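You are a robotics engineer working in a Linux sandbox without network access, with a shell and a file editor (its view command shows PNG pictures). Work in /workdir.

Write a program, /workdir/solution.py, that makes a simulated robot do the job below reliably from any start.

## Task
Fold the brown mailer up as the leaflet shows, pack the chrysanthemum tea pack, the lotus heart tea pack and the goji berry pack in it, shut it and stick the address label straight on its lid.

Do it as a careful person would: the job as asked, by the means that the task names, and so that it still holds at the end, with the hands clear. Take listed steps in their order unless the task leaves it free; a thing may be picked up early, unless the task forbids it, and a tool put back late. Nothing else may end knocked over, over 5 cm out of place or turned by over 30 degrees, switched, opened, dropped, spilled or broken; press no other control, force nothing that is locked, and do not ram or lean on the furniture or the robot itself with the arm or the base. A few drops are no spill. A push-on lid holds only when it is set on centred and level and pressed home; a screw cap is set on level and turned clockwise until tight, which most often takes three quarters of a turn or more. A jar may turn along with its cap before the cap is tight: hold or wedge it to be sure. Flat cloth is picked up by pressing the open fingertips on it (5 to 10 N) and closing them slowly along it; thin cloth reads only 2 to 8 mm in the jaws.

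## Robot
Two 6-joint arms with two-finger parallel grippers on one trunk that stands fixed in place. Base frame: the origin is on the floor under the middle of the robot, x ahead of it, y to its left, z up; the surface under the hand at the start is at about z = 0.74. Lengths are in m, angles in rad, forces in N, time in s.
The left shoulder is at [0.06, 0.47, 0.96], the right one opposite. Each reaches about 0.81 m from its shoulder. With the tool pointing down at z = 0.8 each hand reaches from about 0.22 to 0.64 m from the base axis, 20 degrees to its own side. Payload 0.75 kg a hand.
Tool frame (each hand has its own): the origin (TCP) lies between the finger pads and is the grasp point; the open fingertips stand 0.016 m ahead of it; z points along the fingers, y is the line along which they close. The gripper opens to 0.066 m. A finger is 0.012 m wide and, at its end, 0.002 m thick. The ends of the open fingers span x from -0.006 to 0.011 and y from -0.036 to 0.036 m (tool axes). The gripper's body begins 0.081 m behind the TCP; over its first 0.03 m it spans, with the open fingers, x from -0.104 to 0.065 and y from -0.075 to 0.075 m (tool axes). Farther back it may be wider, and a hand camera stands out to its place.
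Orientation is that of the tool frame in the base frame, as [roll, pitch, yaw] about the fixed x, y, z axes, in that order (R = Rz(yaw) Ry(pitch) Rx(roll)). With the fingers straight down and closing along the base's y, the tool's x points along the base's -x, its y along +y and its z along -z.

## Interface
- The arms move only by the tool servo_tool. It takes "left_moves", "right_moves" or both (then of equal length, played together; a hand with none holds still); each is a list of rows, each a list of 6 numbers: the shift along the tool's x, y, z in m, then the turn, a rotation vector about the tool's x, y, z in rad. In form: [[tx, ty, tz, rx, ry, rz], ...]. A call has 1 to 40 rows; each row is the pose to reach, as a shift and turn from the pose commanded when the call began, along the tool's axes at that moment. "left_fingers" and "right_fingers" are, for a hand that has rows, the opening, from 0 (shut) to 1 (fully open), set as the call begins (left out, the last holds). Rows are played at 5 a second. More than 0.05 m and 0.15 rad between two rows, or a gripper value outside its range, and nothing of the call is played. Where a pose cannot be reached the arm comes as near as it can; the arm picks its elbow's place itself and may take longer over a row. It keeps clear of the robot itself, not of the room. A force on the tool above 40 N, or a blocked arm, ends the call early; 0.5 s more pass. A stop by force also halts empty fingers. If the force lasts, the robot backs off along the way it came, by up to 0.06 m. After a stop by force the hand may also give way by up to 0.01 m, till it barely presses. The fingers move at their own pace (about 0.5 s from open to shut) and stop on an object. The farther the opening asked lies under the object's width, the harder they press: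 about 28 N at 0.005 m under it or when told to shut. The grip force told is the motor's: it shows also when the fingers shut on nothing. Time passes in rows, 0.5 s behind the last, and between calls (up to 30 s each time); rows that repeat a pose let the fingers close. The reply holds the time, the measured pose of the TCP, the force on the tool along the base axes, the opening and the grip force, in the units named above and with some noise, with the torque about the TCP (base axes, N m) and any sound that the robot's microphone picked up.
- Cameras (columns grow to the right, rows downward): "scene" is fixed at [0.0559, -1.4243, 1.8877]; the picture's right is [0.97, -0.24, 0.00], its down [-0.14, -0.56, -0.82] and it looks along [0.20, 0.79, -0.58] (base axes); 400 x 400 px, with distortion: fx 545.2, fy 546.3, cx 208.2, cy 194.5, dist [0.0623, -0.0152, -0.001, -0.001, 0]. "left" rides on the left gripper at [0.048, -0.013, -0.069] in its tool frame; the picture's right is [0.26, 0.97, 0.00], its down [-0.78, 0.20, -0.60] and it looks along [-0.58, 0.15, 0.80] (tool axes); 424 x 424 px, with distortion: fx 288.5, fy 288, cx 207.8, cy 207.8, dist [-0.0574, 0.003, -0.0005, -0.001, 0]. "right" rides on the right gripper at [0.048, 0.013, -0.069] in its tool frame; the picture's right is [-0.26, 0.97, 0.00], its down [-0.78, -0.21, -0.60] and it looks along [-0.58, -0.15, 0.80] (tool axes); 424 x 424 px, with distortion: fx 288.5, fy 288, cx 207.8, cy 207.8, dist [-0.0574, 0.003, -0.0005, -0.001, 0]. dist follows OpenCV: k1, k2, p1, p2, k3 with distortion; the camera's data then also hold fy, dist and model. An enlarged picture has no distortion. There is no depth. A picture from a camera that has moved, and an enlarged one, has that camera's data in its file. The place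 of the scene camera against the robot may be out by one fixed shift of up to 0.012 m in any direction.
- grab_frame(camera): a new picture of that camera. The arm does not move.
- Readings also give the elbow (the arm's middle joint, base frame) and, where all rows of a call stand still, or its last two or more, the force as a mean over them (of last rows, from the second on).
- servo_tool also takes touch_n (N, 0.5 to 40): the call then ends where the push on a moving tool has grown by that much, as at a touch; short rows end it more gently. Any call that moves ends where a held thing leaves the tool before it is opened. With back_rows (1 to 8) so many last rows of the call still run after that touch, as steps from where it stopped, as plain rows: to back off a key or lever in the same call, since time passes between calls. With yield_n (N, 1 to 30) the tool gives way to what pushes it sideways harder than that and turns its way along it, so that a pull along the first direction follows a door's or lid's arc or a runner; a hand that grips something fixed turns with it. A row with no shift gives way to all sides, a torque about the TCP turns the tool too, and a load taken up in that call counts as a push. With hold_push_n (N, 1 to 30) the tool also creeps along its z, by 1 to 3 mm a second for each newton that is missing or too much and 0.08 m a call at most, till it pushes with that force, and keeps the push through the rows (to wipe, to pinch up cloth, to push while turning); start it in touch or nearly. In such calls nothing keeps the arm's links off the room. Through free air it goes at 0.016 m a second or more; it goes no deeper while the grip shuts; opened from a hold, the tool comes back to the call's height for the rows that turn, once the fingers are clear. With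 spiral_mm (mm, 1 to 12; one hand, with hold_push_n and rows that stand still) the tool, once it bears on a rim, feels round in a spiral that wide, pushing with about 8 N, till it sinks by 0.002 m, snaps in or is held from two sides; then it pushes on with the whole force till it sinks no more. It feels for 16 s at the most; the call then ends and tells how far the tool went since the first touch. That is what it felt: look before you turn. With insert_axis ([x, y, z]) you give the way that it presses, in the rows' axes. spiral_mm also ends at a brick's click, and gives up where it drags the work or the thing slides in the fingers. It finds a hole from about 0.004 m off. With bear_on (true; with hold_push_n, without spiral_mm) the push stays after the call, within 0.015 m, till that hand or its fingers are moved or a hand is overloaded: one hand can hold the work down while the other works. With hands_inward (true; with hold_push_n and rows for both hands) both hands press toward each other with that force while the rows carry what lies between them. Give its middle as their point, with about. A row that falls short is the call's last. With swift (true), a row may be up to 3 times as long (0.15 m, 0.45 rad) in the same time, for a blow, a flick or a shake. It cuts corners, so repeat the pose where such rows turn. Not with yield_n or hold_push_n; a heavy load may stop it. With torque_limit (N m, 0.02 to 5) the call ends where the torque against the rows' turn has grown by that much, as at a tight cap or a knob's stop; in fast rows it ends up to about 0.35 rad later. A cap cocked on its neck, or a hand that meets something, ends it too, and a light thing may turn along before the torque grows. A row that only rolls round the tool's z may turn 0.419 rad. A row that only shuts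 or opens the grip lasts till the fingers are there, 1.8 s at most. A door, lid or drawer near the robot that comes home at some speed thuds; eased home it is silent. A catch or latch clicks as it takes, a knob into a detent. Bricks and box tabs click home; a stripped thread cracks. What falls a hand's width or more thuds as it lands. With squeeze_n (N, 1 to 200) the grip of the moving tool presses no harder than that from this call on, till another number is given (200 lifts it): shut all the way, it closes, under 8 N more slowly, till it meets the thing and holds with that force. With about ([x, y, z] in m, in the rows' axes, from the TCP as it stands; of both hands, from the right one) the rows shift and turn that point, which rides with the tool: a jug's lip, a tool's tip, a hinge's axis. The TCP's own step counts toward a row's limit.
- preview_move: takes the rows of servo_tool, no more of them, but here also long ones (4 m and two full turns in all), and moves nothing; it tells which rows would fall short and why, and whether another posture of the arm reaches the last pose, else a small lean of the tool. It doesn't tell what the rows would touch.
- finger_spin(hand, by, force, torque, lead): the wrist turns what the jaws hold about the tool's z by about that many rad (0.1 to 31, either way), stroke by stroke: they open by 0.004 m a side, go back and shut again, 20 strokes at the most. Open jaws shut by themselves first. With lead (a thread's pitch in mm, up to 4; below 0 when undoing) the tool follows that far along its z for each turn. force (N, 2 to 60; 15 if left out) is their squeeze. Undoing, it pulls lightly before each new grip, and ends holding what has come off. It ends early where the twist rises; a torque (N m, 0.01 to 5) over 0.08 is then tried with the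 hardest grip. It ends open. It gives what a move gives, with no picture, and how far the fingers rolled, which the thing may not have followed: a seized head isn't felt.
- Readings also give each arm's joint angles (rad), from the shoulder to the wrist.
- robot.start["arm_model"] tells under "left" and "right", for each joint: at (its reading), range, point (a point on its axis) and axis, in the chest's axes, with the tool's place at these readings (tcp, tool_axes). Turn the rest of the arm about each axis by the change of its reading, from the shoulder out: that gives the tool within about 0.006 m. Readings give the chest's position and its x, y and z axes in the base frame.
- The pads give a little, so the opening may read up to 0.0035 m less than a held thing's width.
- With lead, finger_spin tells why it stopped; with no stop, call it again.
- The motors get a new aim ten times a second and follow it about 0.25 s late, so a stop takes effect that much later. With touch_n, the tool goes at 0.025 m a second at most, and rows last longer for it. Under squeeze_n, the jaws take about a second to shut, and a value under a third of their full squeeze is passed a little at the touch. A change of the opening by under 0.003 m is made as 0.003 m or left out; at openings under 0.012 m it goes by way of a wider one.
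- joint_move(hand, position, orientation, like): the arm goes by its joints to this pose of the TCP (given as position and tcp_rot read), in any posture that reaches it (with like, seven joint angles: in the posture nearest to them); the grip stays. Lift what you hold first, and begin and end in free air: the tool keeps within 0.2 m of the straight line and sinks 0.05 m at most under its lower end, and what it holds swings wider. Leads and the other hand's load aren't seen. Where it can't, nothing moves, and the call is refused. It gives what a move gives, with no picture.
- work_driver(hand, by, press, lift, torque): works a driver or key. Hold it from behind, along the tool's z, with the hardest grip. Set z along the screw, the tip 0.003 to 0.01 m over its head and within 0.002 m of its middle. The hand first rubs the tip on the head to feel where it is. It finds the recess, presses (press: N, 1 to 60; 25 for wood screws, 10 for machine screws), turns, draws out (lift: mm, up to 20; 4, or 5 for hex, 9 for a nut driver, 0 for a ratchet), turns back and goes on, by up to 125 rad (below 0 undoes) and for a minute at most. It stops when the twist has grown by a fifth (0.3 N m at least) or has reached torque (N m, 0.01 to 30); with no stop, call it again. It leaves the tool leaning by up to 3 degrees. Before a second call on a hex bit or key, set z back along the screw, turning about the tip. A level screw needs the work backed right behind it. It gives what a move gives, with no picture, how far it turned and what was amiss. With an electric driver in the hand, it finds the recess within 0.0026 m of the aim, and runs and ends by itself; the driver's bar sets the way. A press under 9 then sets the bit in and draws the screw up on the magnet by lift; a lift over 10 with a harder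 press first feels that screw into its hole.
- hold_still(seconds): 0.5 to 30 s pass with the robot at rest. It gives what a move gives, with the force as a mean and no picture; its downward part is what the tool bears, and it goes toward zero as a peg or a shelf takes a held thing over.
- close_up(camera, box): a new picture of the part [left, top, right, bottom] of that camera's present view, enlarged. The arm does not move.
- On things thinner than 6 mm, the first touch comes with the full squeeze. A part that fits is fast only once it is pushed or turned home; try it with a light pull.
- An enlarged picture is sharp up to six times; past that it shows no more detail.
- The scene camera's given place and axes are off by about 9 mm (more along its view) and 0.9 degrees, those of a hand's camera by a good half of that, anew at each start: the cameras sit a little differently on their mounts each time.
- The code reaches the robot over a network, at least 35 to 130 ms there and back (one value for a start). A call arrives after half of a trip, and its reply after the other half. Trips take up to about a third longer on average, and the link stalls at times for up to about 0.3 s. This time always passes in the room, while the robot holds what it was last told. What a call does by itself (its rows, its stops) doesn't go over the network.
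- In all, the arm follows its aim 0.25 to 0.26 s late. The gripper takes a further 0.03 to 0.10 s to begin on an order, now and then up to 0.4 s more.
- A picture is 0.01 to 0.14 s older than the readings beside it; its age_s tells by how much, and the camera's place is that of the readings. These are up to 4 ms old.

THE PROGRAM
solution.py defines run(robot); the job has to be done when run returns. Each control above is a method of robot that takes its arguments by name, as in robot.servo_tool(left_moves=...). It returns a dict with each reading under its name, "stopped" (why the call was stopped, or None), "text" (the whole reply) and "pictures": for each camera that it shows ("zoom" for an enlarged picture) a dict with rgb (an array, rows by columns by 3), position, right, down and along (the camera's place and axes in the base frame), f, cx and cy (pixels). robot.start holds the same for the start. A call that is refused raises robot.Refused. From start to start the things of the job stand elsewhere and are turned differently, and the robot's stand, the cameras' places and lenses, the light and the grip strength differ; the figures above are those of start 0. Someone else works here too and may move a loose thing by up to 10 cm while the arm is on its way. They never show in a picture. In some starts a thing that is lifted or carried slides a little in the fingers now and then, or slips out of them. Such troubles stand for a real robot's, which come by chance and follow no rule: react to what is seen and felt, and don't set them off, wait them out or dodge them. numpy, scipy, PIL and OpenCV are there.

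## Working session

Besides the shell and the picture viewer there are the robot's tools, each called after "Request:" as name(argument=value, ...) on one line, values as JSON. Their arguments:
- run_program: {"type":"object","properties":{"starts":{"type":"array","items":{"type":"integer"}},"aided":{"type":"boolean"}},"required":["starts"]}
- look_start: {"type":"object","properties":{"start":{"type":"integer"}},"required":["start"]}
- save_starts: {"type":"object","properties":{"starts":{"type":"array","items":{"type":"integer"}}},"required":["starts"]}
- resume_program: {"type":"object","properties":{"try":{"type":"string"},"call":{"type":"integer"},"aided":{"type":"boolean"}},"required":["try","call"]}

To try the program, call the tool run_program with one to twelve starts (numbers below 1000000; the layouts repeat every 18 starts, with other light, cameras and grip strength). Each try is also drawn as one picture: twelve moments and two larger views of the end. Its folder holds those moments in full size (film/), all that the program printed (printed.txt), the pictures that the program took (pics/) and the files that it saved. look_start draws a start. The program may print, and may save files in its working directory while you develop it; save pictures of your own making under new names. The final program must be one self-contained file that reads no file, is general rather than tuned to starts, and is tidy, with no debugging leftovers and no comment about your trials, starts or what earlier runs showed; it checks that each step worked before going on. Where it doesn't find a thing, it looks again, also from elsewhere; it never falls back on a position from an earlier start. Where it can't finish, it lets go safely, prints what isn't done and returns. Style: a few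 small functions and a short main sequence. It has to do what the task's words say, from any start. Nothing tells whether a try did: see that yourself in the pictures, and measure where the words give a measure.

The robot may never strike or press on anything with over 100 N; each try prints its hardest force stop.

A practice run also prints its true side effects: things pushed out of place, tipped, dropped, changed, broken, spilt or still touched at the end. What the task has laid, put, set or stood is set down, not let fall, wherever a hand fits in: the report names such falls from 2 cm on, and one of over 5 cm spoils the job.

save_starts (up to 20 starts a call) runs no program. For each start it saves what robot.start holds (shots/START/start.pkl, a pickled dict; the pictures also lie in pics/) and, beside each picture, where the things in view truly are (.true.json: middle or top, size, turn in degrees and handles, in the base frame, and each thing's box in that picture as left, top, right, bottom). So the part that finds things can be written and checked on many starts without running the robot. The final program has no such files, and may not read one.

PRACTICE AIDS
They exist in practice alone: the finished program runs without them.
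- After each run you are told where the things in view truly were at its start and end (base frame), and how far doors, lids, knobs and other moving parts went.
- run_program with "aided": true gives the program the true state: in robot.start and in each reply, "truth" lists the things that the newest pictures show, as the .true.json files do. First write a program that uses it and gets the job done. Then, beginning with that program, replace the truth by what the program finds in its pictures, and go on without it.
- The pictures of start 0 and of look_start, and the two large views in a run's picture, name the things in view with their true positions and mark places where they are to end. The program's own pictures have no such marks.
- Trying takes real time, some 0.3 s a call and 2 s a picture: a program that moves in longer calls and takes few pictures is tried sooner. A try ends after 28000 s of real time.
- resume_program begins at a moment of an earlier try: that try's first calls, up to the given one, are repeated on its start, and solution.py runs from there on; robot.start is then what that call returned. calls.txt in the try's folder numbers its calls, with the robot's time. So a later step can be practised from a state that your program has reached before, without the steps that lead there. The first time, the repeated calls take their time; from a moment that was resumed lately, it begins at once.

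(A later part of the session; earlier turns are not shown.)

```bash
cd /workdir; cat src/c_track.py src/d_find.py
```

```text
# ---------------------------------------------------------------- pictures

def sample(picture, pixels):
    pixels = pixels.astype(np.float32)
    return cv2.remap(picture, pixels[..., 0], pixels[..., 1], cv2.INTER_LINEAR, borderMode=cv2.BORDER_CONSTANT)


def blur(picture, sigma):
    return cv2.GaussianBlur(picture, (0, 0), sigma)


def hand_parts(opening):
    """Corners (m, tool frame) of convex pieces that make up a hand: the two fingers first."""
    def corners(*ranges):
        return np.array(list(itertools.product(*ranges))) / 1000

    half = opening / 2
    fingers = [np.vstack([corners((-2, 8), (k * half, k * (half + 2)), (15.5,)),
                          corners((-23, 19), (k * (half + 5), k * (half + 27)), (-42,))]) for k in (1, -1)]
    return fingers + [corners((-28, 25), (-75, 75), (-111, -60)), corners((-40, 35), (-38, 38), (-215, -111)),
                      corners((-104, -28), (-24, 24), (-135, -85)), corners((25, 66), (-28, 28), (-95, -66))]


class View:
    """A hand camera's picture without distortion, the camera's pose, and where the hands don't hide the scene."""

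    def __init__(self, arm):
        shot = arm.rig.call('grab_frame', camera=arm.name)['pictures'][arm.name]
        self.arm, self.joints = arm, arm.joints()
        self.camera = arm.actual() @ arm.mount
        self.lens = np.array([[shot['f'], 0, shot['cx']], [0, shot.get('fy', shot['f']), shot['cy']], [0, 0, 1]])
        self.rgb = cv2.undistort(shot['rgb'], self.lens, np.array(shot.get('dist', [0.] * 5))).astype(np.float32)
        self.layers = None
        clear = np.zeros(self.rgb.shape[:2], np.float32)
        clear[2:-2, 2:-2] = 1
        for hand, count in ((arm, 2), (arm.other, None)):
            for part in hand_parts(hand.opening())[:count]:
                pixels = self.project(apply(hand.actual(), part))
                if abs(pixels).max() < 5000:
                    cv2.fillConvexPoly(clear, cv2.convexHull(np.int32(pixels)), 0)
        self.clear = cv2.erode(clear, np.ones((5, 5)))

    def project(self, points):
        """Pixels of points in the base frame; those behind the camera come far outside the picture."""
        local = apply(inv(self.camera), points) @ self.lens.T
        return np.where(local[..., 2:] > 0.02, local[..., :2] / np.maximum(local[..., 2:], 0.02), -1e4)

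    def balanced(self):
        """Red, green and blue with the camera's colour cast and gain taken out."""
        return np.moveaxis(np.minimum(blur(self.rgb, 0.6) / self.arm.grey, 255), 2, 0) * self.arm.gain

    def prepare(self):
        """Sets the layers: how brown a pixel is (grey 0, card 1), its log brightness, and whether it tells anything."""
        red, green, blue = self.balanced()
        brown = (red - blue) / ((blur(red, 2.5) + 12) * self.arm.brown)
        self.layers = np.dstack([np.clip(brown, -0.2, 1.4), np.log(green + 15), self.clear]).astype(np.float32)
        return self

    def slopes(self, points, normals):
        """How far each point's picture moves along its normal (px) for a shift of the point (m, base axes)."""
        local = apply(inv(self.camera), points)
        scaled = normals * np.diag(self.lens)[:2] / local[:, 2:]
        return np.c_[scaled, -(scaled * local[:, :2]).sum(1) / local[:, 2]] @ self.camera[:3, :3].T

    def camera_slopes(self, points, slopes):
        """The same for a twist of the camera."""
        return -np.c_[slopes @ self.camera[:3, :3], np.cross(points - self.camera[:3, 3], slopes) @ self.camera[:3, :3]]


def learn_colours(arm, views):
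    """Learns how the grey table and the brown card look to an arm's camera."""
    pixels = np.concatenate([view.rgb[view.clear > 0][::7] for view in views])
    pixels = pixels[(pixels.max(1) > 45) & (pixels.max(1) < 250)] + 5
    coolness = pixels[:, 2] / pixels[:, 0]
    card, grey = np.percentile(coolness, [8, 85])
    for _ in range(8):
        cool = coolness > (card + grey) / 2
        card, grey = np.median(coolness[~cool]), np.median(coolness[cool])
    cast = np.median(pixels[cool] / pixels[cool, :1], axis=0)
    arm.grey, arm.brown, arm.gain = cast / cast.max(), 1 - card / grey, 190 / np.median(pixels[~cool, 0])


def seen_edges(view, frames, angles):
    """The mailer's edge points in view: panel, place, pixel, normal in the picture, and whether card lies behind."""
    eye = view.camera[:3, 3]
    backward = inv(frames)
    eyes = backward[:, :3, :3] @ eye + backward[:, :3, 3]
    sight = eyes[EDGE_PANEL] - EDGE_POINT
    inside_seen = sight[:, 2] > CARD / 2
    bent = np.array([0] + [abs(angles.get(name, 0)) for name in NAMES[1:]])[EDGE_CREASE] > 30
    keep = (EDGE_CREASE == 0) | (bent & ~inside_seen)
    local = EDGE_POINT + CARD * np.outer(inside_seen != ((sight * EDGE_OUT).sum(1) > 0), UP)
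    panel, local, out = EDGE_PANEL[keep], local[keep], EDGE_OUT[keep]
    axes = frames[panel, :3, :3]
    points = np.einsum('nij,nj->ni', axes, local) + frames[panel, :3, 3]
    out, along = np.einsum('nij,nj->ni', axes, out), np.einsum('nij,nj->ni', axes, np.cross(out, UP))
    across = np.cross(along, points - eye)
    across *= np.sign((across * out).sum(1, keepdims=True)) / norm(across, axis=1, keepdims=True)
    pixels = view.project(points)
    tangents = view.project(points + 0.001 * along) - pixels
    normals = tangents[:, ::-1] * [1, -1] / (norm(tangents, axis=1, keepdims=True) + 1e-9)
    normals *= np.sign(((view.project(points + 0.001 * across) - pixels) * normals).sum(1, keepdims=True))
    rays = (points + 0.003 * across - eye) @ backward[:, :3, :3].transpose(0, 2, 1)
    share = (CARD / 2 - eyes[:, 2:]) / (rays[..., 2] + 1e-12)
    hit = (panel_at(eyes[:, None] + share[..., None] * rays) == np.arange(len(NAMES))[:, None]) & (share > 0)
    depth = (CARD / 2 - backward[:, 2, :3] @ points.T - backward[:, 2, 3:]) * np.sign(eyes[:, 2:])
    backed, keep = hit.any(0), (pixels > 0).all(1) & (pixels < len(view.rgb)).all(1) & ~(hit & (depth > 0.0017)).any(0)
    points += axes[:, :, 2] * (backed * (CARD / 2 - local[:, 2]))[:, None]
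    return panel[keep], points[keep], view.project(points[keep]), normals[keep], backed[keep]


def match_edges(view, base, angles, reach):
    """Looks up to reach px across each edge. Gives panels, places, normals, offsets, strengths and scores."""
    frames = base @ np.array(list(folded(angles).values()))
    panel, points, pixels, normals, backed = seen_edges(view, frames, angles)
    if not len(panel):
        return panel, points, normals, np.zeros(0), np.zeros(0), np.zeros(0)
    offsets = np.arange(-np.ceil(reach) - 4, np.ceil(reach) + 4.1)
    brown, light, clear = np.moveaxis(sample(view.layers, pixels[:, None] + normals[:, None] * offsets[:, None]), 2, 0)
    within, beyond = brown[:, :-6], brown[:, 6:]
    drop = (brown[:, 2:-4] - brown[:, 4:-2]) * np.clip(2.2 - 3 * beyond, 0, 1) / 0.25
    step = abs(light[:, 2:-4] - light[:, 4:-2]) * np.clip(3 * beyond - 0.6, 0, 1) / 0.2
    response = np.maximum(np.where(backed[:, None], step, drop), 0) * np.clip(3 * within - 0.6, 0, 1) * clear[:, 3:-3]
    offsets = offsets[3:-3]
    rating = response / (response + 0.5) * np.exp(-0.5 * (offsets / reach) ** 2)
    rows, best = np.arange(len(panel)), rating[:, 1:-1].argmax(1) + 1
    before, peak, after = (response[rows, best + k] for k in (-1, 0, 1))
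    found = offsets[best] + np.clip(0.5 * (before - after) / np.minimum(before - 2 * peak + after, -1e-3), -1, 1)
    middle = len(offsets) // 2
    telling = (clear[:, middle + 3] > 0.5) & (light[:, [middle, middle + 6]].max(1) > np.log(42))
    strength = rating[rows, best] * np.where(backed, 0.6, 1) * telling
    return panel, points, normals, found, strength, strength - np.where(backed, 0.2, 0.35) * telling


def rate_fit(views, base, angles, reach):
    return np.concatenate([match_edges(view, base, angles, reach)[-1] for view in views])


def refine_fit(views, base, angles, spread, camera_spread, reaches):
    """Fits the mailer's place, its creases and the cameras' poses to the edges in the views.

    spread and camera_spread tell how far each may be off: x, y, yaw and the creases; a twist for each camera.
    Gives the place, the angles and the information matrix; the views' cameras are corrected in place.
    """
    spread = np.r_[spread, np.tile(camera_spread, len(views))]
    total, own = np.zeros(len(spread)), len(NAMES) + 2
    for reach in reaches:
        frames, slopes, offsets, strengths = folded(angles), [], [], []
        lines = [(base[:3, 3], UP)] + [(apply(base @ frames[name], point), (base @ frames[name])[:3, :3] @ axis)
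                                       for name in NAMES[1:] for point, axis in [crease_line(name)]]
        centres, axes = np.array(lines).transpose(1, 0, 2)
        for i, view in enumerate(views):
            panel, points, normals, found, strength, _ = match_edges(view, base, angles, reach)
            shift, rows = view.slopes(points, normals), np.zeros((len(panel), len(spread)))
            rows[:, :2] = shift[:, :2]
            rows[:, 2:own] = (np.cross(axes, points[:, None] - centres) * shift[:, None]).sum(2)
            rows[:, 3:own] *= CARRIES[panel]
            rows[:, own + 6 * i:own + 6 * i + 6] = view.camera_slopes(points, shift)
            slopes.append(rows), offsets.append(found), strengths.append(strength)
        slopes, offsets, strengths = np.vstack(slopes), np.concatenate(offsets), np.concatenate(strengths)
        change = np.zeros(len(spread))
        for width in (reach / 1.5, reach / 3, reach / 3):
            weights = strengths ** 2 / (1 + ((offsets - slopes @ change) / width) ** 2) ** 2
            information = slopes.T @ (slopes * weights[:, None]) + np.diag(spread ** -2.)
            change = np.linalg.solve(information, slopes.T @ (weights * offsets) - total / spread ** 2)
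        total += change
        base = shifted(base, [*change[:2], 0]) @ pose(turn(UP, change[2]))
        angles = {name: angles.get(name, 0) + more for name, more in zip(NAMES[1:], degrees(change[3:own]))}
        for view, twist in zip(views, change[own:].reshape(-1, 6)):
            view.camera = view.camera @ from_twist(twist)
    return base, angles, information


class Mailer:
    """What is known of the mailer: its place and the angles of its creases."""

    def __init__(self, rig, place):
        self.rig, self.place, self.angles = rig, place, dict.fromkeys(NAMES[1:], 0.)
        self.play = dict.fromkeys(NAMES[1:], 0.5)

    def __getitem__(self, name):
        return self.angles[name]

    def know(self, angles, play):
        """Takes these angles as given, and notes by how many degrees they may change from one look to the next."""
        self.angles.update(angles)
        self.play.update(dict.fromkeys(angles, play))

    def squared(self):
        return on_table(*self.place[:2, 3])

    def park(self, *arms):
        """Flies the hands, or both, to where they are clear of the mailer and their cameras see it."""
        goals = {arm: [arm.at(self.squared(), [-100, 170, 200], -0.2, 0.25, 135)] for arm in arms or self.rig.arms}
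        self.rig.fly(goals, opening=FULL_OPENING, squeeze_n=200)

    def views(self, arms, second):
        """Pictures from the parked hands, and if wanted from a second place beside the mailer."""
        views = []
        if second:
            self.rig.fly({arm: [arm.at(self.squared(), [5, 250, 160], 0, 0, 80)] for arm in arms})
            views += [View(arm).prepare() for arm in arms]
            self.park(*arms)
        return views + [View(arm).prepare() for arm in arms]

    def fit(self, views, places, guesses):
        """The best fit from all these places and guessed angles: how well it fits, the place and the angles."""
        starts = [(place, {**self.angles, **dict(zip(guesses, angles))})
                  for place in places for angles in itertools.product(*guesses.values())]
        starts.sort(key=lambda start: -rate_fit(views, *start, 6).sum())
        spread = np.r_[0.01, 0.01, 0.1, radians([8 if name in guesses else self.play[name] for name in NAMES[1:]])]
        fits = []
        for start in starts[:10]:
            own = [copy.copy(view) for view in views]
            place, angles, _ = refine_fit(own, *start, spread, [0.001] * 3 + [0.004] * 3, [9, 7, 5, 4, 3, 2, 2])
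            scores = rate_fit(own, place, angles, 2)
            fits.append((scores.sum(), scores.sum() / max(50, np.count_nonzero(scores)), place, angles))
        return max(fits, key=lambda fit: fit[0])[1:]

    def look(self, *arms, guesses={}):
        """Brings the place and the angles up to date. guesses holds likely angles for creases that were worked on."""
        arms = arms or self.rig.arms
        self.park(*arms)
        views = self.views(arms, bool(guesses))
        quality, place, angles = self.fit(views, [self.place], guesses)
        if quality < 0.12:
            views += self.views(arms, not guesses)
            steps = np.arange(-0.1, 0.11, 0.02)
            places = [self.place @ pose(turn(UP, yaw), [x, y, 0]) for x in steps for y in steps for yaw in steps * 5]
            likely = {name: [np.median(angles)] for name, angles in guesses.items()}
            quality, place, angles = self.fit(views, [self.fit(views, places, likely)[1]], guesses)
        if quality < 0.08:
            raise Trouble('the mailer is not to be made out')
        self.place, self.angles = place, angles
        return place


# ---------------------------------------------------------------- finding things

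PACKS = {'chrysanthemum': lambda red, green, blue: np.minimum(red, green) - blue,
         'lotus heart': lambda red, green, blue: 1.3 * (green - np.maximum(red, blue)),
         'goji berry': lambda red, green, blue: red - np.maximum(green, blue)}
PACK_HEIGHT, BOARD_HEIGHT, FEEDER_HEIGHT = 17, 8, 75


def grid(half, cell):
    """u and v (mm) over a square round the origin."""
    steps = np.arange(-int(half / cell), int(half / cell) + 1) * cell
    return np.meshgrid(steps, steps)


def find_pattern(views, layer, pattern, frame, reach, yaws, cell):
    """Finds a flat thing in the plane of a frame, up to reach mm from its origin and turned by one of the yaws.

    layer gives a picture for each view. pattern is the thing's half size and a function of u and v that is above 0
    where that picture is to be bright and below 0 where dark. Gives the thing's frame and the contrast found.
    """
    size, weights = pattern
    u, v = grid(reach + size, cell)
    points = apply(frame, np.dstack([u, v, 0 * u]) / 1000)
    total, count = np.zeros(u.shape, np.float32), np.zeros(u.shape, np.float32)
    for view in views:
        pixels = view.project(points)
        clear = sample(view.clear, pixels)
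        total, count = total + clear * sample(np.float32(layer(view)), pixels), count + clear
    seen = np.minimum(count, 1)
    plan = total / np.maximum(count, 1)
    u, v = grid(size, cell)
    best = (-1, frame)
    for yaw in yaws:
        axes = turn(UP, radians(yaw))
        template = np.float32(weights(axes[0, 0] * u + axes[1, 0] * v, axes[0, 1] * u + axes[1, 1] * v))
        contrast = 0
        for sign in (1, -1):
            part = np.maximum(sign * template, 0) / np.maximum(sign * template, 0).sum()
            share = cv2.matchTemplate(seen, part, cv2.TM_CCORR)
            contrast = contrast + sign * cv2.matchTemplate(plan, part, cv2.TM_CCORR) / np.maximum(share, 0.05)
        contrast = contrast * np.clip(share / 0.6, 0, 1)
        _, peak, _, corner = cv2.minMaxLoc(contrast)
        if peak > best[0]:
            shift = (np.array(corner) - (len(contrast) - 1) / 2) * cell / 1000
            best = (peak, frame @ pose(axes, [*shift, 0]))
    return best[1], best[0]


def oblong(u, v, half_u, half_v):
    """1 inside an oblong round the origin and 0 outside, with a soft border."""
    return np.clip(0.5 + np.minimum(half_u - abs(u), half_v - abs(v)) / 2, 0, 1)


def blank_pattern(u, v):
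    card = np.float32(panel_at(np.dstack([u, v]) / 1000) >= 0)
    return 2 * card - cv2.dilate(card, np.ones((15, 15)))


def pack_pattern(u, v):
    return 2 * oblong(u, v, 45, 22.5) - oblong(u, v, 50, 27.5) - 2 * oblong(u, v, 38, 16.5) + oblong(u, v, 33, 11.5)


def feeder_pattern(u, v):
    return (2 * oblong(u, v, 42.5, 30) - oblong(u - 30, v, 55, 45)) * (u > -9)


def label_pattern(u, v):
    return 2 * oblong(u, v, 42.5, 30) - oblong(u, v, 48.5, 36) - oblong(u, v, 37.5, 25)


def search(views, layer, pattern, frame, reach, swing):
    """find_pattern, coarsely over the whole reach and swing, then finely."""
    rough, _ = find_pattern(views, layer, pattern, frame, reach, np.arange(-swing, swing + 1, 6), 3)
    return find_pattern(views, layer, pattern, rough, 6, np.arange(-6, 6.1, 0.5), 1)


def find_pack(views, name, frame, reach):
    """The frame on the top of a pack that lies in the plane of the frame, or None."""
    def layer(view):
        colours = view.balanced()
        return np.clip(PACKS[name](*colours) / (colours.max(0) + 15), 0, 1)

    top, contrast = search(views, layer, (58, pack_pattern), frame, reach, 90)
    return top if contrast > 0.17 else None


def find_label(views, frame, reach):
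    """The frame of the label on its feeder, with u away from its free end, or None."""
    def layer(view):
        return np.log(view.rgb.min(2) + 20)

    label, contrast = search(views, layer, (98, feeder_pattern), frame, reach, 180)
    return label if contrast > 0.5 else None


# ---------------------------------------------------------------- calibration

CALIBRATION_POSES = [((300, 140, 280), -150, 68, 180), ((340, 170, 170), -140, 45, 180), ((380, 170, 170), -160, 45, 90),
                     ((290, 290, 150), -90, 48, 120), ((350, 130, 190), -80, 80, 150), ((330, 150, 180), 10, 52, 30)]


def fit_mount(arm, views):
    """The camera's pose on the hand, from the outline of the open fingers, and its information matrix."""
    view, shares, lines = copy.copy(views[0]), np.linspace(0.12, 0.9, 10)[:, None], []
    picture = blur(np.mean([view.rgb.mean(2) for view in views], 0).astype(np.float32), 0.7)
    for k in (1, -1):
        y = k * arm.opening() / 2000
        for start, way in (([0.008, y + k * 0.002], [0.00693, k * 0.01547, -0.035]), ([0.008, y], [-0.0098, 0, 0]),
                           ([-0.0018, y], [-0.01456, k * 0.00404, -0.04])):
            lines.append((np.r_[start, TIP[2]] + shares * way, np.array([0.003, y + k * 0.003, 0])))
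    points, twist = np.vstack([line for line, _ in lines]), np.zeros(6)
    prior = np.diag(np.array([0.005] * 3 + [0.012] * 3) ** -2.)
    for reach in (45, 30, 20, 12, 6, 4, 3):
        view.camera, normals = arm.mount @ from_twist(twist), []
        for line, middle in lines:
            ends = view.project(line[[0, -1]])
            normal = unit((ends[1] - ends[0])[::-1] * [1, -1])
            normals += [normal * np.sign(normal @ (ends[0] - view.project(middle)))] * len(line)
        pixels, normals, offsets = view.project(points), np.array(normals), np.arange(-reach, reach + 0.1, 0.25)
        profile = sample(picture, pixels[:, None] + normals[:, None] * offsets[:, None])
        rise = (profile[:, 8:] - profile[:, :-8]) * (profile[:, :-8] < 90)
        found, usable = offsets[4:-4][rise.argmax(1)], (rise.max(1) > 15) & (pixels > 3).all(1) & (pixels < len(picture) - 4).all(1)
        slopes, change = view.camera_slopes(points, view.slopes(points, normals)), np.zeros(6)
        for _ in range(5):
            weights = usable / (1 + ((found - slopes @ change) * 5 / reach) ** 2) / (1 + reach / 5) ** 2
            information = slopes.T @ (slopes * weights[:, None])
            change = np.linalg.solve(information + prior, slopes.T @ (weights * found) - prior @ twist)
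        twist += change
    return arm.mount @ from_twist(twist), information


def fit_camera(view, blank):
    """The camera's pose against the flat blank and its information matrix, or None if the outline doesn't fit."""
    steps, trials = np.arange(-0.12, 0.121, 0.03), []
    for twist in itertools.product([0], [0], [0], steps, steps, steps[2::2][:3]):
        trials.append(copy.copy(view))
        trials[-1].camera = view.camera @ from_twist(np.array(twist))
    trials.sort(key=lambda trial: -rate_fit([trial], blank, {}, 9).sum())
    fits = []
    for trial in trials[:4]:
        information = refine_fit([trial], blank, {}, np.full(len(NAMES) + 2, 1e-6), [0.012] * 3 + [0.06] * 3,
                                 [14, 12, 10, 8, 6, 4, 3, 2, 2])[2]
        fits.append((rate_fit([trial], blank, {}, 1.5), inv(blank) @ trial.camera, information[-6:, -6:]))
    scores, camera, information = max(fits, key=lambda fit: fit[0].sum())
    return (camera, information) if (scores > 0).sum() > max(45, 2 * (scores < 0).sum()) else None


def solve_calibration(arms, views, mounts, blank):
    """Sets each arm's joint offsets and camera mount so that all views agree on the blank, and gives its place."""
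    fits = [(view, *fit) for view in views for fit in [fit_camera(view, blank)] if fit]
    if any(sum(view.arm is arm for view, _, _ in fits) < 2 for arm in arms):
        return None

    def unpack(x):
        own = dict(zip(arms, x[3:].reshape(2, 12)))
        return blank @ pose(turn(UP, x[2]), [*x[:2], 0]), {arm: (own[arm][:6], arm.mount @ from_twist(own[arm][6:])) for arm in arms}

    def errors(x):
        place, own = unpack(x)
        cameras = [inv(camera) @ inv(place) @ view.arm.forward(view.joints + own[view.arm][0]) @ own[view.arm][1]
                   for view, camera, _ in fits]
        return np.array([to_twist(error) for error in cameras + [inv(mounts[arm][0]) @ own[arm][1] for arm in arms]])

    weights = np.array([inv(0.15 * inv(information) + np.diag([2e-7] * 3 + [2e-6] * 3)) for _, _, information in fits]
                       + [mounts[arm][1] for arm in arms])
    prior = np.diag(np.r_[0.05, 0.05, 0.2, np.tile([15, 5, 8, 25, 40, 20, 5, 5, 5, 12, 12, 12], 2) / 1000] ** -2.)
    x = np.zeros(27)
    for iteration in range(7):
        error = errors(x)
        slopes = np.stack([errors(x + 1e-5 * step) - error for step in np.eye(27)], 2) / 1e-5
        misfit = np.einsum('ni,nij,nj->n', error, weights, error) * (iteration > 1)
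        weighted = slopes.transpose(0, 2, 1) @ weights / (1 + misfit / 15)[:, None, None]
        x -= np.linalg.solve(prior + (weighted @ slopes).sum(0), prior @ x + np.einsum('nki,ni->k', weighted, error))
    place, own = unpack(x)
    for arm in arms:
        arm.offsets, arm.mount = own[arm]
    return place


def calibrate(rig):
    """Looks at the blank from several poses, finds it, and learns from it where the hands and cameras truly are."""
    views = []
    for lift in (0, 40):
        for place, azimuth, dip, across in CALIBRATION_POSES:
            rig.fly({arm: [tool_at(on_table(0, 0), np.multiply(place, [1, arm.side, 1]) + lift * UP,
                                   heading(arm.side * azimuth, dip), heading(arm.side * across), np.zeros(3))]
                     for arm in rig.arms}, opening=FULL_OPENING)
            rig.wait(0.5)
            views += [View(arm) for arm in rig.arms]
        mounts = {}
        for arm in rig.arms:
            own = [view for view in views if view.arm is arm]
            learn_colours(arm, own)
            mounts[arm] = fit_mount(arm, [view.prepare() for view in own])
        blank, contrast = find_pattern(views, lambda view: np.clip(view.layers[..., 0], 0, 1) * (view.rgb[..., 0] > 45),
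                                       (345, blank_pattern), on_table(0.33, 0), 250, range(-180, 180, 3), 5)
        place = solve_calibration(rig.arms, views, mounts, blank) if contrast > 0.2 else None
        if place is not None:
            return Mailer(rig, place)
    raise Trouble('the flat mailer was not found')
```

```bash
cd /workdir; cat src/e_fold.py
```

```text
# ---------------------------------------------------------------- holding, sliding and trying again
# Moves at the mailer are written for the left hand and the left side; Arm.at mirrors them for the right.

def back_off(rig):
    """Lets go and draws both hands back along their fingers and up."""
    for arm in rig.arms:
        arm.holding = False
        for _ in range(2):
            with contextlib.suppress(Trouble):
                arm.go(arm.goal(), arm.goal(), opening=arm.opening() + 10, squeeze_n=200)
                if arm.goal()[2, 3] < TABLE + 0.19:
                    arm.go(arm.goal() @ pose(origin=-0.06 * UP))
                    arm.rise(max(0.02, TABLE + 0.15 - arm.goal()[2, 3]))
                break


def achieve(box, what, action, check, tries=3):
    """Does the action, which is told how often it was done before, until the check passes."""
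    for attempt in range(tries):
        try:
            action(attempt)
        except Trouble as trouble:
            print(f'{what}: {trouble}')
            back_off(box.rig)
        if check():
            return
    raise Trouble(f'could not {what}')


def creases_within(box, limits, *arms):
    """Looks at the named creases and tells whether each lies within its limits. limits: name -> (guesses, low, high)."""
    box.look(*arms, guesses={name: guesses for name, (guesses, _, _) in limits.items()})
    return all(low <= box[name] <= high for name, (_, low, high) in limits.items())


def press(box, arm, place, lean_u, lean_v, azimuth, force, opening=0):
    """Holds the mailer down with the fingertips."""
    goal = arm.at(box.place, place, lean_u, lean_v, azimuth)
    outward = lean_v * (place[2] > 20)
    arm.fly(shifted(goal, arm.way_in(box.place, [-0.1, outward, 1]) * (0.11 - place[2] / 1000)), opening=opening)
    arm.touch_down(goal, force)


def leave(box, arm):
    arm.rise()
    box.park(arm)


def slide(box, goal):
    """Slides the blank over the table with a fingertip on each side flap."""
    rig, start = box.rig, box.place
    u, v = (35, 150) if box['back'] < 15 else (0, 170)

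    def tip(arm, place, z):
        return arm.at(place, [u, v, z], 0.1, 0.1, 180)

    rig.fly({arm: [tip(arm, start, 110)] for arm in rig.arms}, opening=0)
    for arm in rig.arms:
        arm.touch_down(tip(arm, start, 3), 13)
    lags = {arm: arm.miss() for arm in rig.arms}
    pulls = {arm: arm.push + 3 * unit(tip(arm, goal, 5)[:3, 3] - tip(arm, start, 5)[:3, 3]) for arm in rig.arms}
    rig.go({arm: [(tip(arm, place, 5), pulls[arm]) for place in between(start, goal, 0.005, 0.03)] for arm in rig.arms})
    box.place = goal
    for _ in range(3):
        rig.go({arm: [(arm.goal(), arm.push + 700 * (arm.miss() - lags[arm]) * [1, 1, 0])] for arm in rig.arms})
    rig.go({arm: [tip(arm, goal, 12), tip(arm, goal, 110)] for arm in rig.arms})


def move_blank(box, x, y):
    """Brings the blank, square to the robot, to this place."""
    def there():
        return norm(box.look()[:2, 3] - [x, y]) < 0.01 and abs(yaw_of(box.place)) < 4

    if not there():
        achieve(box, 'slide the blank into place', lambda _: slide(box, on_table(x, y)), there, 5)


# ---------------------------------------------------------------- front and back walls

def prise(box, arm, crease, edge, out, lean, azimuth, opening, force, top, step):
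    """One stroke that lifts a flat panel: the outer finger presses on its cut edge and goes up along its arc.

    edge(angle) is the point of the edge, out the way out from it. A first stroke may leave only a slight bend, but
    that lets the finger go deeper on the next.
    """
    point = np.array([0.008, np.sign(out[0]) * opening / 2000, TIP[2]])
    start = max(0, box[crease])
    sink = -np.clip(edge(start)[2], 0, 12) * (np.r_[lean, 1] + 0.1 * out)
    rim, shift = edge(start) + sink, np.zeros(3)

    def finger(place):
        return arm.at(box.place, place + shift, *lean, azimuth, point)

    def load(angle):
        share = np.interp(angle, [30, 60, 80], [1, 0.5, 0.2])
        return arm.way_in(box.place @ pose(turn(crease_line(crease)[1], radians(angle))), 2 * UP - force * share * out)

    inward = arm.way_in(box.place, -out)
    arm.fly(finger(edge(start) + 8 * out + [0, 90, 100]), opening=opening)
    arm.go(finger(edge(start) + 8 * out + 40 * UP), finger(rim + 7 * out + 8 * UP))
    arm.trim()
    for _ in range(2):
        arm.go(finger(rim + 5 * out), (finger(rim + 5 * out), -2 * UP), (finger(rim), -2 * UP),
               (finger(rim), force * inward - 2 * UP), step=0.003)
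        short = 1000 * arm.miss() @ inward
        if abs(short) < 1 or shift.any():
            break
        shift = np.clip(short, -4, 4) * out
    arm.go(*[(finger(edge(angle) + sink), load(angle)) for angle in np.linspace(start, top, int(top / 8))[1:]], step=step)
    box.rig.wait(2)
    clear = edge(min(top, 70))
    arm.go(finger(clear + sink), finger(clear + 20 * UP), finger(edge(0) + 8 * out + (clear[2] + 20) * UP))


def lift_lid(box, arm):
    """Raises the back wall with the lid far enough for a finger to get behind it."""
    def stroke(attempt):
        if not arm.other.push.any():
            press(box, arm.other, [-45, 15, 3], 0.05, 0.6, 90, 20)
            box.look(arm)
        prise(box, arm, 'back', lambda angle: spot({'back': angle, 'lid': box['lid']}, 'lid', 226.5, 102.5),
              heading(20.2), (0.114, 0.415), 105.7, 50, (7.5, 7.5, 9, 6.5)[attempt % 4], 98, 0.015)
        arm.go(shifted(arm.goal(), arm.way_in(box.place, [-0.05, 0.12, 0])))

    box.know({'back': 0, 'lid': 0}, 4)
    limits = {'back': (range(0, 64, 4), 32, 90), 'lid': ((0, 6), -20, 30)}
    achieve(box, 'lift the lid', stroke, lambda: creases_within(box, limits, arm), 8)
    leave(box, arm.other)


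def overfold_front(box, arm, top):
    """Reaches under the raised front wall and folds it well past upright, so that it springs back to upright."""
    point, start = np.array([0.008, 0, TIP[2]]), box['front']

    def behind_edge(angle, depth, clear=0):
        return arm.at(box.place, spot({'front': angle}, 'front', -124, 40) - depth * np.array([0.22, 0.45, 1]) - clear * U, 0, 0.45, 0, point)

    def on_face(angle, radius):
        return arm.at(box.place, spot({'front': angle}, 'front', -59 - radius, 35), -0.25, 0.35, 0, point)

    def normal(angle):
        return (box.place @ folded({'front': angle})['front'])[:3, 2]

    arm.fly(behind_edge(start, -40, 12), opening=0)
    arm.go(behind_edge(start, 20, 6))
    arm.go(*[(behind_edge(angle, np.interp(angle, [start, 100], [20, 10])), 4 * normal(angle)) for angle in np.linspace(start, 100, 6)],
           *[(on_face(angle, 55), force * normal(angle)) for angle, force in ((120, 5), (top - 8, 6), (top, 8))], step=0.008)
    arm.crease(normal(top))
    arm.go(on_face(130, 55), on_face(110, 60), on_face(90, 70), on_face(90, 110))


def fold_front(box, arm):
    def hold():
        if not arm.other.push.any():
            press(box, arm.other, [30, 20, 3], 0, 0.55, -90, 27)
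            box.look(arm)

    def stroke(attempt):
        hold()
        prise(box, arm, 'front', lambda angle: spot({'front': angle}, 'front', -124, 25),
              -U, (-0.1, 0.03), 90, FULL_OPENING, (11, 11, 13, 9.5)[attempt % 4], 72, 0.006)
        arm.go(shifted(arm.goal(), arm.way_in(box.place, [0, 0.03, 0.03])))

    def overfold(attempt):
        hold()
        overfold_front(box, arm, 143 + 3 * attempt)
        box.know({'front': 82, 'left front ear': -12, 'right front ear': -12}, 6)

    box.know({'front': 0}, 4)
    achieve(box, 'lift the front wall', stroke, lambda: creases_within(box, {'front': (range(0, 64, 4), 22, 95)}, arm), 8)
    achieve(box, 'fold the front wall', overfold, lambda: creases_within(box, {'front': (range(24, 104, 4), 70, 110)}, arm))
    leave(box, arm.other)


def overfold_back(box, arm, top):
    """Reaches under the lid's wing and folds the back wall well past upright."""
    def under_wing(depth, clear):
        edge = spot({'back': box['back'], 'lid': box['lid']}, 'lid', 226.5 + clear, 102.5)
        return arm.at(box.place, edge - depth * np.array([0, 0.55, 1]), 0, 0.55, -90)

    def behind(angle, radius, v, z, lean_u, lean_v):
        return arm.at(box.place, spot({'back': angle}, 'back', 59 + radius, v, z), lean_u, lean_v, -90)

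    def normal(angle):
        return (box.place @ folded({'back': angle})['back'])[:3, 2]

    keys = [(60, 150, 108, -14, 0.3, 0.55), (80, 150, 105, -8, 0.7, 0.55), (95, 150, 98, -2, 0.85, 0.55), (110, 130, 80, -1, 0.85, 0.5),
            (125, 100, 55, -1, 0.7, 0.4), (136, 70, 30, -1, 0.5, 0.3), (top, 57, 20, -1, 0.3, 0.3)]
    arm.fly(arm.at(box.place, [80, 230, 230], 0, 0.55, -90), under_wing(-30, 14), opening=0)
    arm.go(under_wing(0, 18), under_wing(25, 22), under_wing(25, 10))
    arm.go(*[(behind(*key), normal(key[0]) * (500 if key[0] > 140 else 300) / key[1]) for key in keys if key[0] > box['back']], step=0.012)
    arm.crease(normal(top))
    arm.go(*[behind(*key) for key in ((140, 55, 20, -1, 0.3, 0.3), (125, 55, 50, -1, 0.7, 0.4), (100, 60, 80, -3, 0.85, 0.55),
                                      (80, 90, 150, -20, 0.7, 0.7), (80, 150, 220, -20, 0.5, 0.7))])


def fold_back(box):
    def fold(attempt):
        press(box, box.rig.left, [0, 190, 3], 0, 0.45, -90, 27, FULL_OPENING)
        box.look(box.rig.right)
        overfold_back(box, box.rig.right, 150 + 2 * attempt)
        box.know({'left back ear': -15, 'right back ear': -15}, 6)
        box.rig.left.rise()

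    achieve(box, 'fold the back wall', fold, lambda: creases_within(box, {'back': (range(30, 104, 4), 72, 110), 'lid': ((-5, 5), -30, 30)}))


# ---------------------------------------------------------------- ears and side walls

def on_front_wall(box, arm, z):
    return arm.at(box.place, [-59, 40, z], 0, 0.45, -90)


def clamp(box, arm):
    """Takes the front wall between the jaws and presses the mailer down by it, unless the hand does so already."""
    if not arm.push.any():
        lean = spot({'front': box['front']}, 'front', -124, 0)[0] + 59
        arm.fly(shifted(on_front_wall(box, arm, 110), lean / 1000 * U), opening=24)
        arm.go(shifted(on_front_wall(box, arm, 62), lean / 1000 * U), on_front_wall(box, arm, 35))
        arm.grip(0, 4, squeeze_n=200)
        arm.go((arm.goal(), -4 * UP))
        arm.bear(15)
        box.know({'front': 90}, 3)
        box.look(arm.other)


def unclamp(box, arm):
    arm.go(arm.goal())
    arm.grip(20)
    leave(box, arm)


def fold_front_ear(box, arm, top):
    """Pushes the ear in from behind, then takes ear and wall between the jaws to crease it."""
    wall, start = box['front'], min(0, box[f'{arm.name} front ear']) - 15

    def finger(angle, length, height, z, y, lean_u):
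        place = spot({'front': wall, 'left front ear': angle}, 'left front ear', -59 - height, 95 + length, z)
        return arm.at(box.place, place, lean_u, 0.22, -90, TIP + y / 1000 * V)

    def on_wall(height, opening):
        return arm.at(box.place, spot({'front': wall}, 'front', -59 - height, 62), 0, 0.22, -90, TIP + opening / 2000 * V)

    arm.fly(finger(start, 44, 130, -2, 22, -0.12), opening=44)
    arm.go(finger(start, 44, 24, -2, 22, -0.12))
    arm.go(*[finger(*key, 22, -0.12) for key in ((0, 44, 24, -2), (30, 42, 22, -3), (60, 40, 24, -5), (100, 40, 28, -5))], step=0.01)
    box.rig.wait(2)
    arm.go(finger(70, 44, 40, -5, 22, -0.12), finger(50, 48, 90, -5, 22, -0.12))
    arm.go(finger(22, 44, 90, -3, -33, 0), finger(22, 44, 38, -3, -33, 0), opening=FULL_OPENING)
    arm.go(*[finger(*key, -33, 0) for key in ((60, 42, 38, -5), (90, 40, 38, -5), (130, 40, 38, -4))], step=0.01)
    gap = 40 * np.sin(radians(top)) + 3
    arm.go(*[on_wall(38, gap)] * 3, opening=gap)
    box.rig.wait(4)
    arm.go(on_wall(38, 44), on_wall(110, 44), opening=FULL_OPENING)


def fold_back_ear(box, arm, top):
    """Pushes the ear in from behind, low down, with the hand leaning far out."""
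    wall, start = box['back'], min(0, box[f'{arm.name} back ear']) - 25
    away = arm.way_in(box.place, [0, 0.04, 0.06])

    def finger(angle, length, height, lean_u=0.1, azimuth=0):
        place = spot({'back': wall, 'left back ear': angle}, 'left back ear', 59 + height, 95 + length, -4)
        return arm.at(box.place, place, lean_u, 1.1, azimuth)

    arm.fly(shifted(finger(start, 46, 32), away + 0.06 * UP), opening=0)
    arm.go(shifted(finger(start, 46, 32), away), finger(start, 52, 50))
    arm.trim()
    arm.go(finger(start, 46, 34))
    arm.go(*[finger(*key) for key in ((0, 44, 34), (30, 42, 32), (60, 42, 32, 0), (90, 42, 34, -0.1, 10), (120, 42, 36, -0.2, 15),
                                      (top, 42, 38, -0.35, 20))], step=0.01)
    arm.crease(arm.way_in(box.place, folded({'back': wall, 'left back ear': top})['left back ear'][:3, 2]), 6)
    last = finger(60, 48, 60, -0.3, 15)
    arm.go(finger(120, 42, 40, -0.3, 15), finger(90, 42, 44, -0.3, 15), last, shifted(last, away + [-0.03, 0, 0.03]))


def right_back_wall(box, arm, top):
    """Nudges the back wall upright again."""
    def finger(angle, v):
        return arm.at(box.place, spot({'back': angle, 'lid': box['lid']}, 'lid', 194, v, -5), 0.3, 1.1, 0)

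    start = box['back']
    arm.fly(finger(105, 220), opening=0)
    arm.go(finger(start - 12, 200), finger(start - 12, 128))
    arm.go(*[finger(angle, 128) for angle in np.linspace(start, top, 4)], step=0.015)
    box.rig.wait(2)
    arm.go(finger(70, 135), finger(70, 200), finger(105, 220))


def fold_ears(box, arm):
    def step(what, move, tops, limits):
        def action(attempt):
            clamp(box, arm.other)
            move(box, arm, tops[attempt])

        achieve(box, what, action, lambda: creases_within(box, limits, arm), len(tops))

    front, back = f'{arm.name} front ear', f'{arm.name} back ear'
    ear, wall = range(-30, 110, 5), range(55, 100, 5)
    step(f'fold the {front}', fold_front_ear, (152, 156, 160), {front: (ear, 72, 125)})
    box.know({front: box[front]}, 4)
    step(f'fold the {back}', fold_back_ear, (155, 158, 160), {back: (ear, 70, 125), 'back': (wall, 40, 110)})
    box.know({back: box[back]}, 4)
    if box['back'] < 83:
        step('set the back wall upright', right_back_wall, (90, 96, 102), {'back': (wall, 83, 100)})


def on_side_flap(outer, curl, radius, z):
    return spot({'left outer': outer, 'left top': curl / 2, 'left inner': curl / 2}, 'left inner', -5, 170.2 + radius, z)


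def lift_side(box, arm):
    """The other hand tips the mailer back, so that a finger gets under the side flap and can bend it up."""
    holder, held, push = arm.other, arm.other.goal(), arm.other.push

    def finger(place):
        return arm.at(box.place, place, 0, 0.45, 180, TIP + 0.025 * V)

    def tipped(angle):
        edge = box.place @ pose(origin=0.0605 * U)
        return edge @ pose(turn(V, radians(angle))) @ inv(edge) @ held

    arm.fly(finger([-20, 243, 130]), opening=50)
    holder.go(*[tipped(angle) for angle in np.linspace(0, 30, 5)])
    arm.go(finger([-20, 243, 60]), finger([-20, 240, 38]), finger([-20, 215, 28]))
    box.rig.go({holder: [tipped(angle) for angle in np.linspace(30, 0, 5)] + [(held, push)],
                arm: [finger(place) for place in np.linspace([-20, 215, 28], [-20, 204, 42], 6)]})
    arm.go(*[finger(on_side_flap(angle, 15, 40, -3)) for angle in np.linspace(30, 90, 6)], step=0.015)
    box.rig.wait(3)
    arm.go(finger(on_side_flap(70, 10, 42, -3)), finger(on_side_flap(50, 10, 45, -3)), finger([-5, 200, 150]))


def roll_side(box, arm):
    """Wraps the flap over the ears with the outer finger, pinches the double wall and slides down till its tabs click."""
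    start, curl = box[f'{arm.name} outer'], box[f'{arm.name} top'] + box[f'{arm.name} inner']

    def finger(place, opening=FULL_OPENING, lean_v=0.):
        return arm.at(box.place, place, -0.17, lean_v, 0, TIP + (opening / 2 + 1) / 1000 * V)

    def pinch(z):
        return arm.at(box.place, [-5, 95, z], -0.17, 0, 0)

    edge = on_side_flap(start, curl, 63, 0)
    arm.fly(finger(edge + [0, 18, 50], 20, 0.15), opening=20)
    arm.go(finger(edge + [0, 18, -24], 20, 0.15))
    arm.go(*[finger(on_side_flap(angle, curl, 63, 0) + [0, 6, -22], 20, 0.15) for angle in np.linspace(start, 80, 4)], step=0.012)
    arm.go(finger(on_side_flap(90, curl, 63, 0) + [0, 6, -22], lean_v=0.15))
    arm.grip(FULL_OPENING, 2)
    for angle, z in ((30, -8), (60, -5), (90, -1)):
        arm.go(finger(on_side_flap(90, angle, 43, z), lean_v=0.1), step=0.012)
    for angle, radius in ((115, 48), (135, 54), (155, 58)):
        place = on_side_flap(90, angle, radius, -1)
        arm.go(*[finger(place, 104 - place[1])] * 2, step=0.012, opening=104 - place[1])
    box.rig.clicks = 0
    for z in (18, 24, 30):
        arm.go(*[pinch(z)] * 7, opening=0, squeeze_n=15)
        for force in (6, 12, 18):
            if box.rig.clicks < 2:
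                arm.go(*[(pinch(z - force / 2), -force * UP)] * 2, step=0.004)
        if box.rig.clicks >= 2:
            break
        arm.go(*[pinch(z - 9)] * 4, pinch(z + 6), squeeze_n=3)
    arm.go(pinch(z - 9), pinch(z - 9), pinch(90), opening=26, squeeze_n=200)


def seat_side(box, arm):
    """Presses the top of the double wall home."""
    arm.go(*[arm.at(box.place, [0, 91, 90], -0.17, 0, 0)] * 3, opening=0)
    arm.touch_down(arm.at(box.place, [0, 91, 67], -0.17, 0, 0), 21)
    arm.rise(0.06)


def fold_side(box, arm):
    """Folds one side's ears in and rolls its double wall over them."""
    outer, top, inner = (f'{arm.name} {panel}' for panel in ('outer', 'top', 'inner'))

    def lift(_):
        clamp(box, arm.other)
        lift_side(box, arm)
        box.know({top: 3}, 4)

    def roll(_):
        clamp(box, arm.other)
        roll_side(box, arm)
        seat_side(box, arm)

    def locked():
        box.look(arm, guesses={outer: range(30, 91, 10), top: range(0, 91, 15), inner: range(10, 91, 20)})
        return box[outer] > 82 and box[top] + box[inner] > 165

    fold_ears(box, arm)
    achieve(box, f'lift the {arm.name} side', lift, lambda: creases_within(box, {outer: (range(0, 75, 5), 24, 90), inner: ((0, 10, 20), -20, 90)}, arm))
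    achieve(box, f'roll the {arm.name} side in', roll, locked)
    box.know({outer: 90, top: 92, inner: 87, f'{arm.name} front ear': 90, f'{arm.name} back ear': 90}, 0.3)
    box.know({'front': 90}, 0.5)
    box.know({'back': 89}, 2)


def shift_by_front_wall(box, arm, y):
    """Carries the half folded mailer sideways with the hand that clamps it."""
    clamp(box, arm)
    push, goal = arm.push, on_table(box.place[0, 3], y)
    held = goal @ inv(box.place) @ arm.goal()
    arm.go(shifted(arm.goal(), 0.002 * UP), shifted(held, 0.002 * UP), (held, push), step=0.008)
    box.place = goal
    box.look(arm.other)


# ---------------------------------------------------------------- wings, tuck flap and shutting

def fold_wing(box, arm, top):
    """Wraps the wing round with the outer finger, from the side, and creases it between the jaws."""
    lid = box.place @ folded(box.angles)['lid']

    def finger(angle, length, z, opening=FULL_OPENING):
        place = spot({'left wing': angle}, 'left wing', 179, 87 + length, z)
        return tool_at(lid, place * [1, arm.side, 1], [-0.3, -arm.side, 0], -U, TIP - arm.side * (opening / 2 + 1) / 1000 * V)

    arm.fly(finger(-10, 90, -20), opening=FULL_OPENING)
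    arm.go(finger(-10, 32, -12))
    arm.go(*[finger(*key) for key in ((0, 32, -4), (30, 36, 0), (60, 42, 2), (90, 42, 2), (120, 42, 0))], step=0.01)
    for angle, opening in ((135, 42), (top, 22 + (157 - top) * 0.7)):
        arm.go(*[finger(angle, 42, -2, opening)] * 3, step=0.01, opening=opening)
    box.rig.wait(4)
    arm.go(*[finger(130, 46, -2, 60)] * 2, finger(100, 50, -4), finger(60, 70, -10), finger(30, 110, -10), opening=FULL_OPENING)


def fold_wings(box):
    for arm in box.rig.arms:
        def fold(attempt):
            if not arm.other.push.any():
                press(box, arm.other, [-15, 8, 3], -0.15, 0.12, -90, 22)
                box.look(arm)
            fold_wing(box, arm, 157 + 4 * attempt)

        wing = f'{arm.name} wing'
        achieve(box, f'fold the {wing}', fold, lambda: creases_within(box, {wing: (range(0, 115, 5), 87, 115)}, arm))
        box.know({wing: box[wing]}, 2)
        leave(box, arm.other)


def fold_tuck(box, arm, top):
    """Takes the tuck flap by its side edge and turns it over."""
    def jaws(angle, v=62):
        flap = box.place @ folded({**box.angles, 'tuck': angle})['tuck']
        return tool_at(flap, [284.7, arm.side * v, 1.5], [-0.3, -arm.side, 0], U)

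    start = box['tuck']
    arm.fly(jaws(start, 130), opening=36)
    arm.go(jaws(start))
    arm.grip(0, squeeze_n=200)
    arm.go(*[jaws(angle) for angle in np.linspace(start, top, 9)[1:]])
    box.rig.wait(3)
    arm.go(jaws(top - 15), jaws(top - 30))
    arm.go(jaws(top - 30), jaws(top - 30), jaws(top - 30, 160), opening=36)


def push_lid(box, arm):
    """Pushes the lid forward far enough for it to stay leaning over the box."""
    def finger(angle, z):
        return arm.at(box.place, spot({'back': 90, 'lid': angle}, 'lid', 219, 10, z), np.interp(angle, [0, 60], [0.5, 0.1]), 0.55, -90)

    arm.fly(arm.at(box.place, [60, 180, 220], 0.2, 0.55, -90), shifted(finger(0, -30), arm.way_in(box.place, [0, 0.1, 0.02])), opening=0)
    arm.go(finger(0, -20))
    arm.go(*[finger(angle, -1) for angle in (0, 15, 30, 45, 57)], step=0.012)
    box.rig.wait(3)
    arm.go(finger(40, -5), finger(25, -15), arm.at(box.place, [13, 0, 190], 0, 0.3, -90))


def tuck_in(box, arm):
    """Comes down with open jaws astride the lid's front crease: one finger steers the flap, the other lowers the lid."""
    def jaws(u, z):
        return arm.at(box.place, [u + 33, 0, z], 0, 0.3, -90)

    forward = box.place[:3, 0]
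    arm.go(jaws(-54, 185), opening=FULL_OPENING)
    arm.go(*[(jaws(u, z), push * forward) for u, z, push in ((-56, 150, 0), (-61, 120, 0), (-55, 102, 2), (-42, 95, 5), (-44, 85, 4),
                                                             (-49, 78, 2), (-70, 78, 0), (-95, 74, 0), (-97, 67, 0))], step=0.008)
    arm.bear(15)
    box.rig.wait(5)
    arm.rise(0.06)


def shut(box):
    arm, holder = box.rig.arms

    def hold():
        if not holder.push.any():
            press(box, holder, [10, 95, 68], 0, 0.9, -90, 23)
            box.look(arm)

    def fold(attempt):
        hold()
        fold_tuck(box, arm, 100 + 8 * attempt)

    def close(_):
        hold()
        push_lid(box, arm)
        tuck_in(box, arm)
        holder.rise(0.06)

    achieve(box, 'fold the tuck flap', fold, lambda: creases_within(box, {'tuck': (range(0, 90, 5), 45, 90)}, arm))
    achieve(box, 'shut the lid', close, lambda: creases_within(box, {'lid': (range(20, 95, 5), 86, 100), 'tuck': ((55, 70, 88), 0, 120)}))
```

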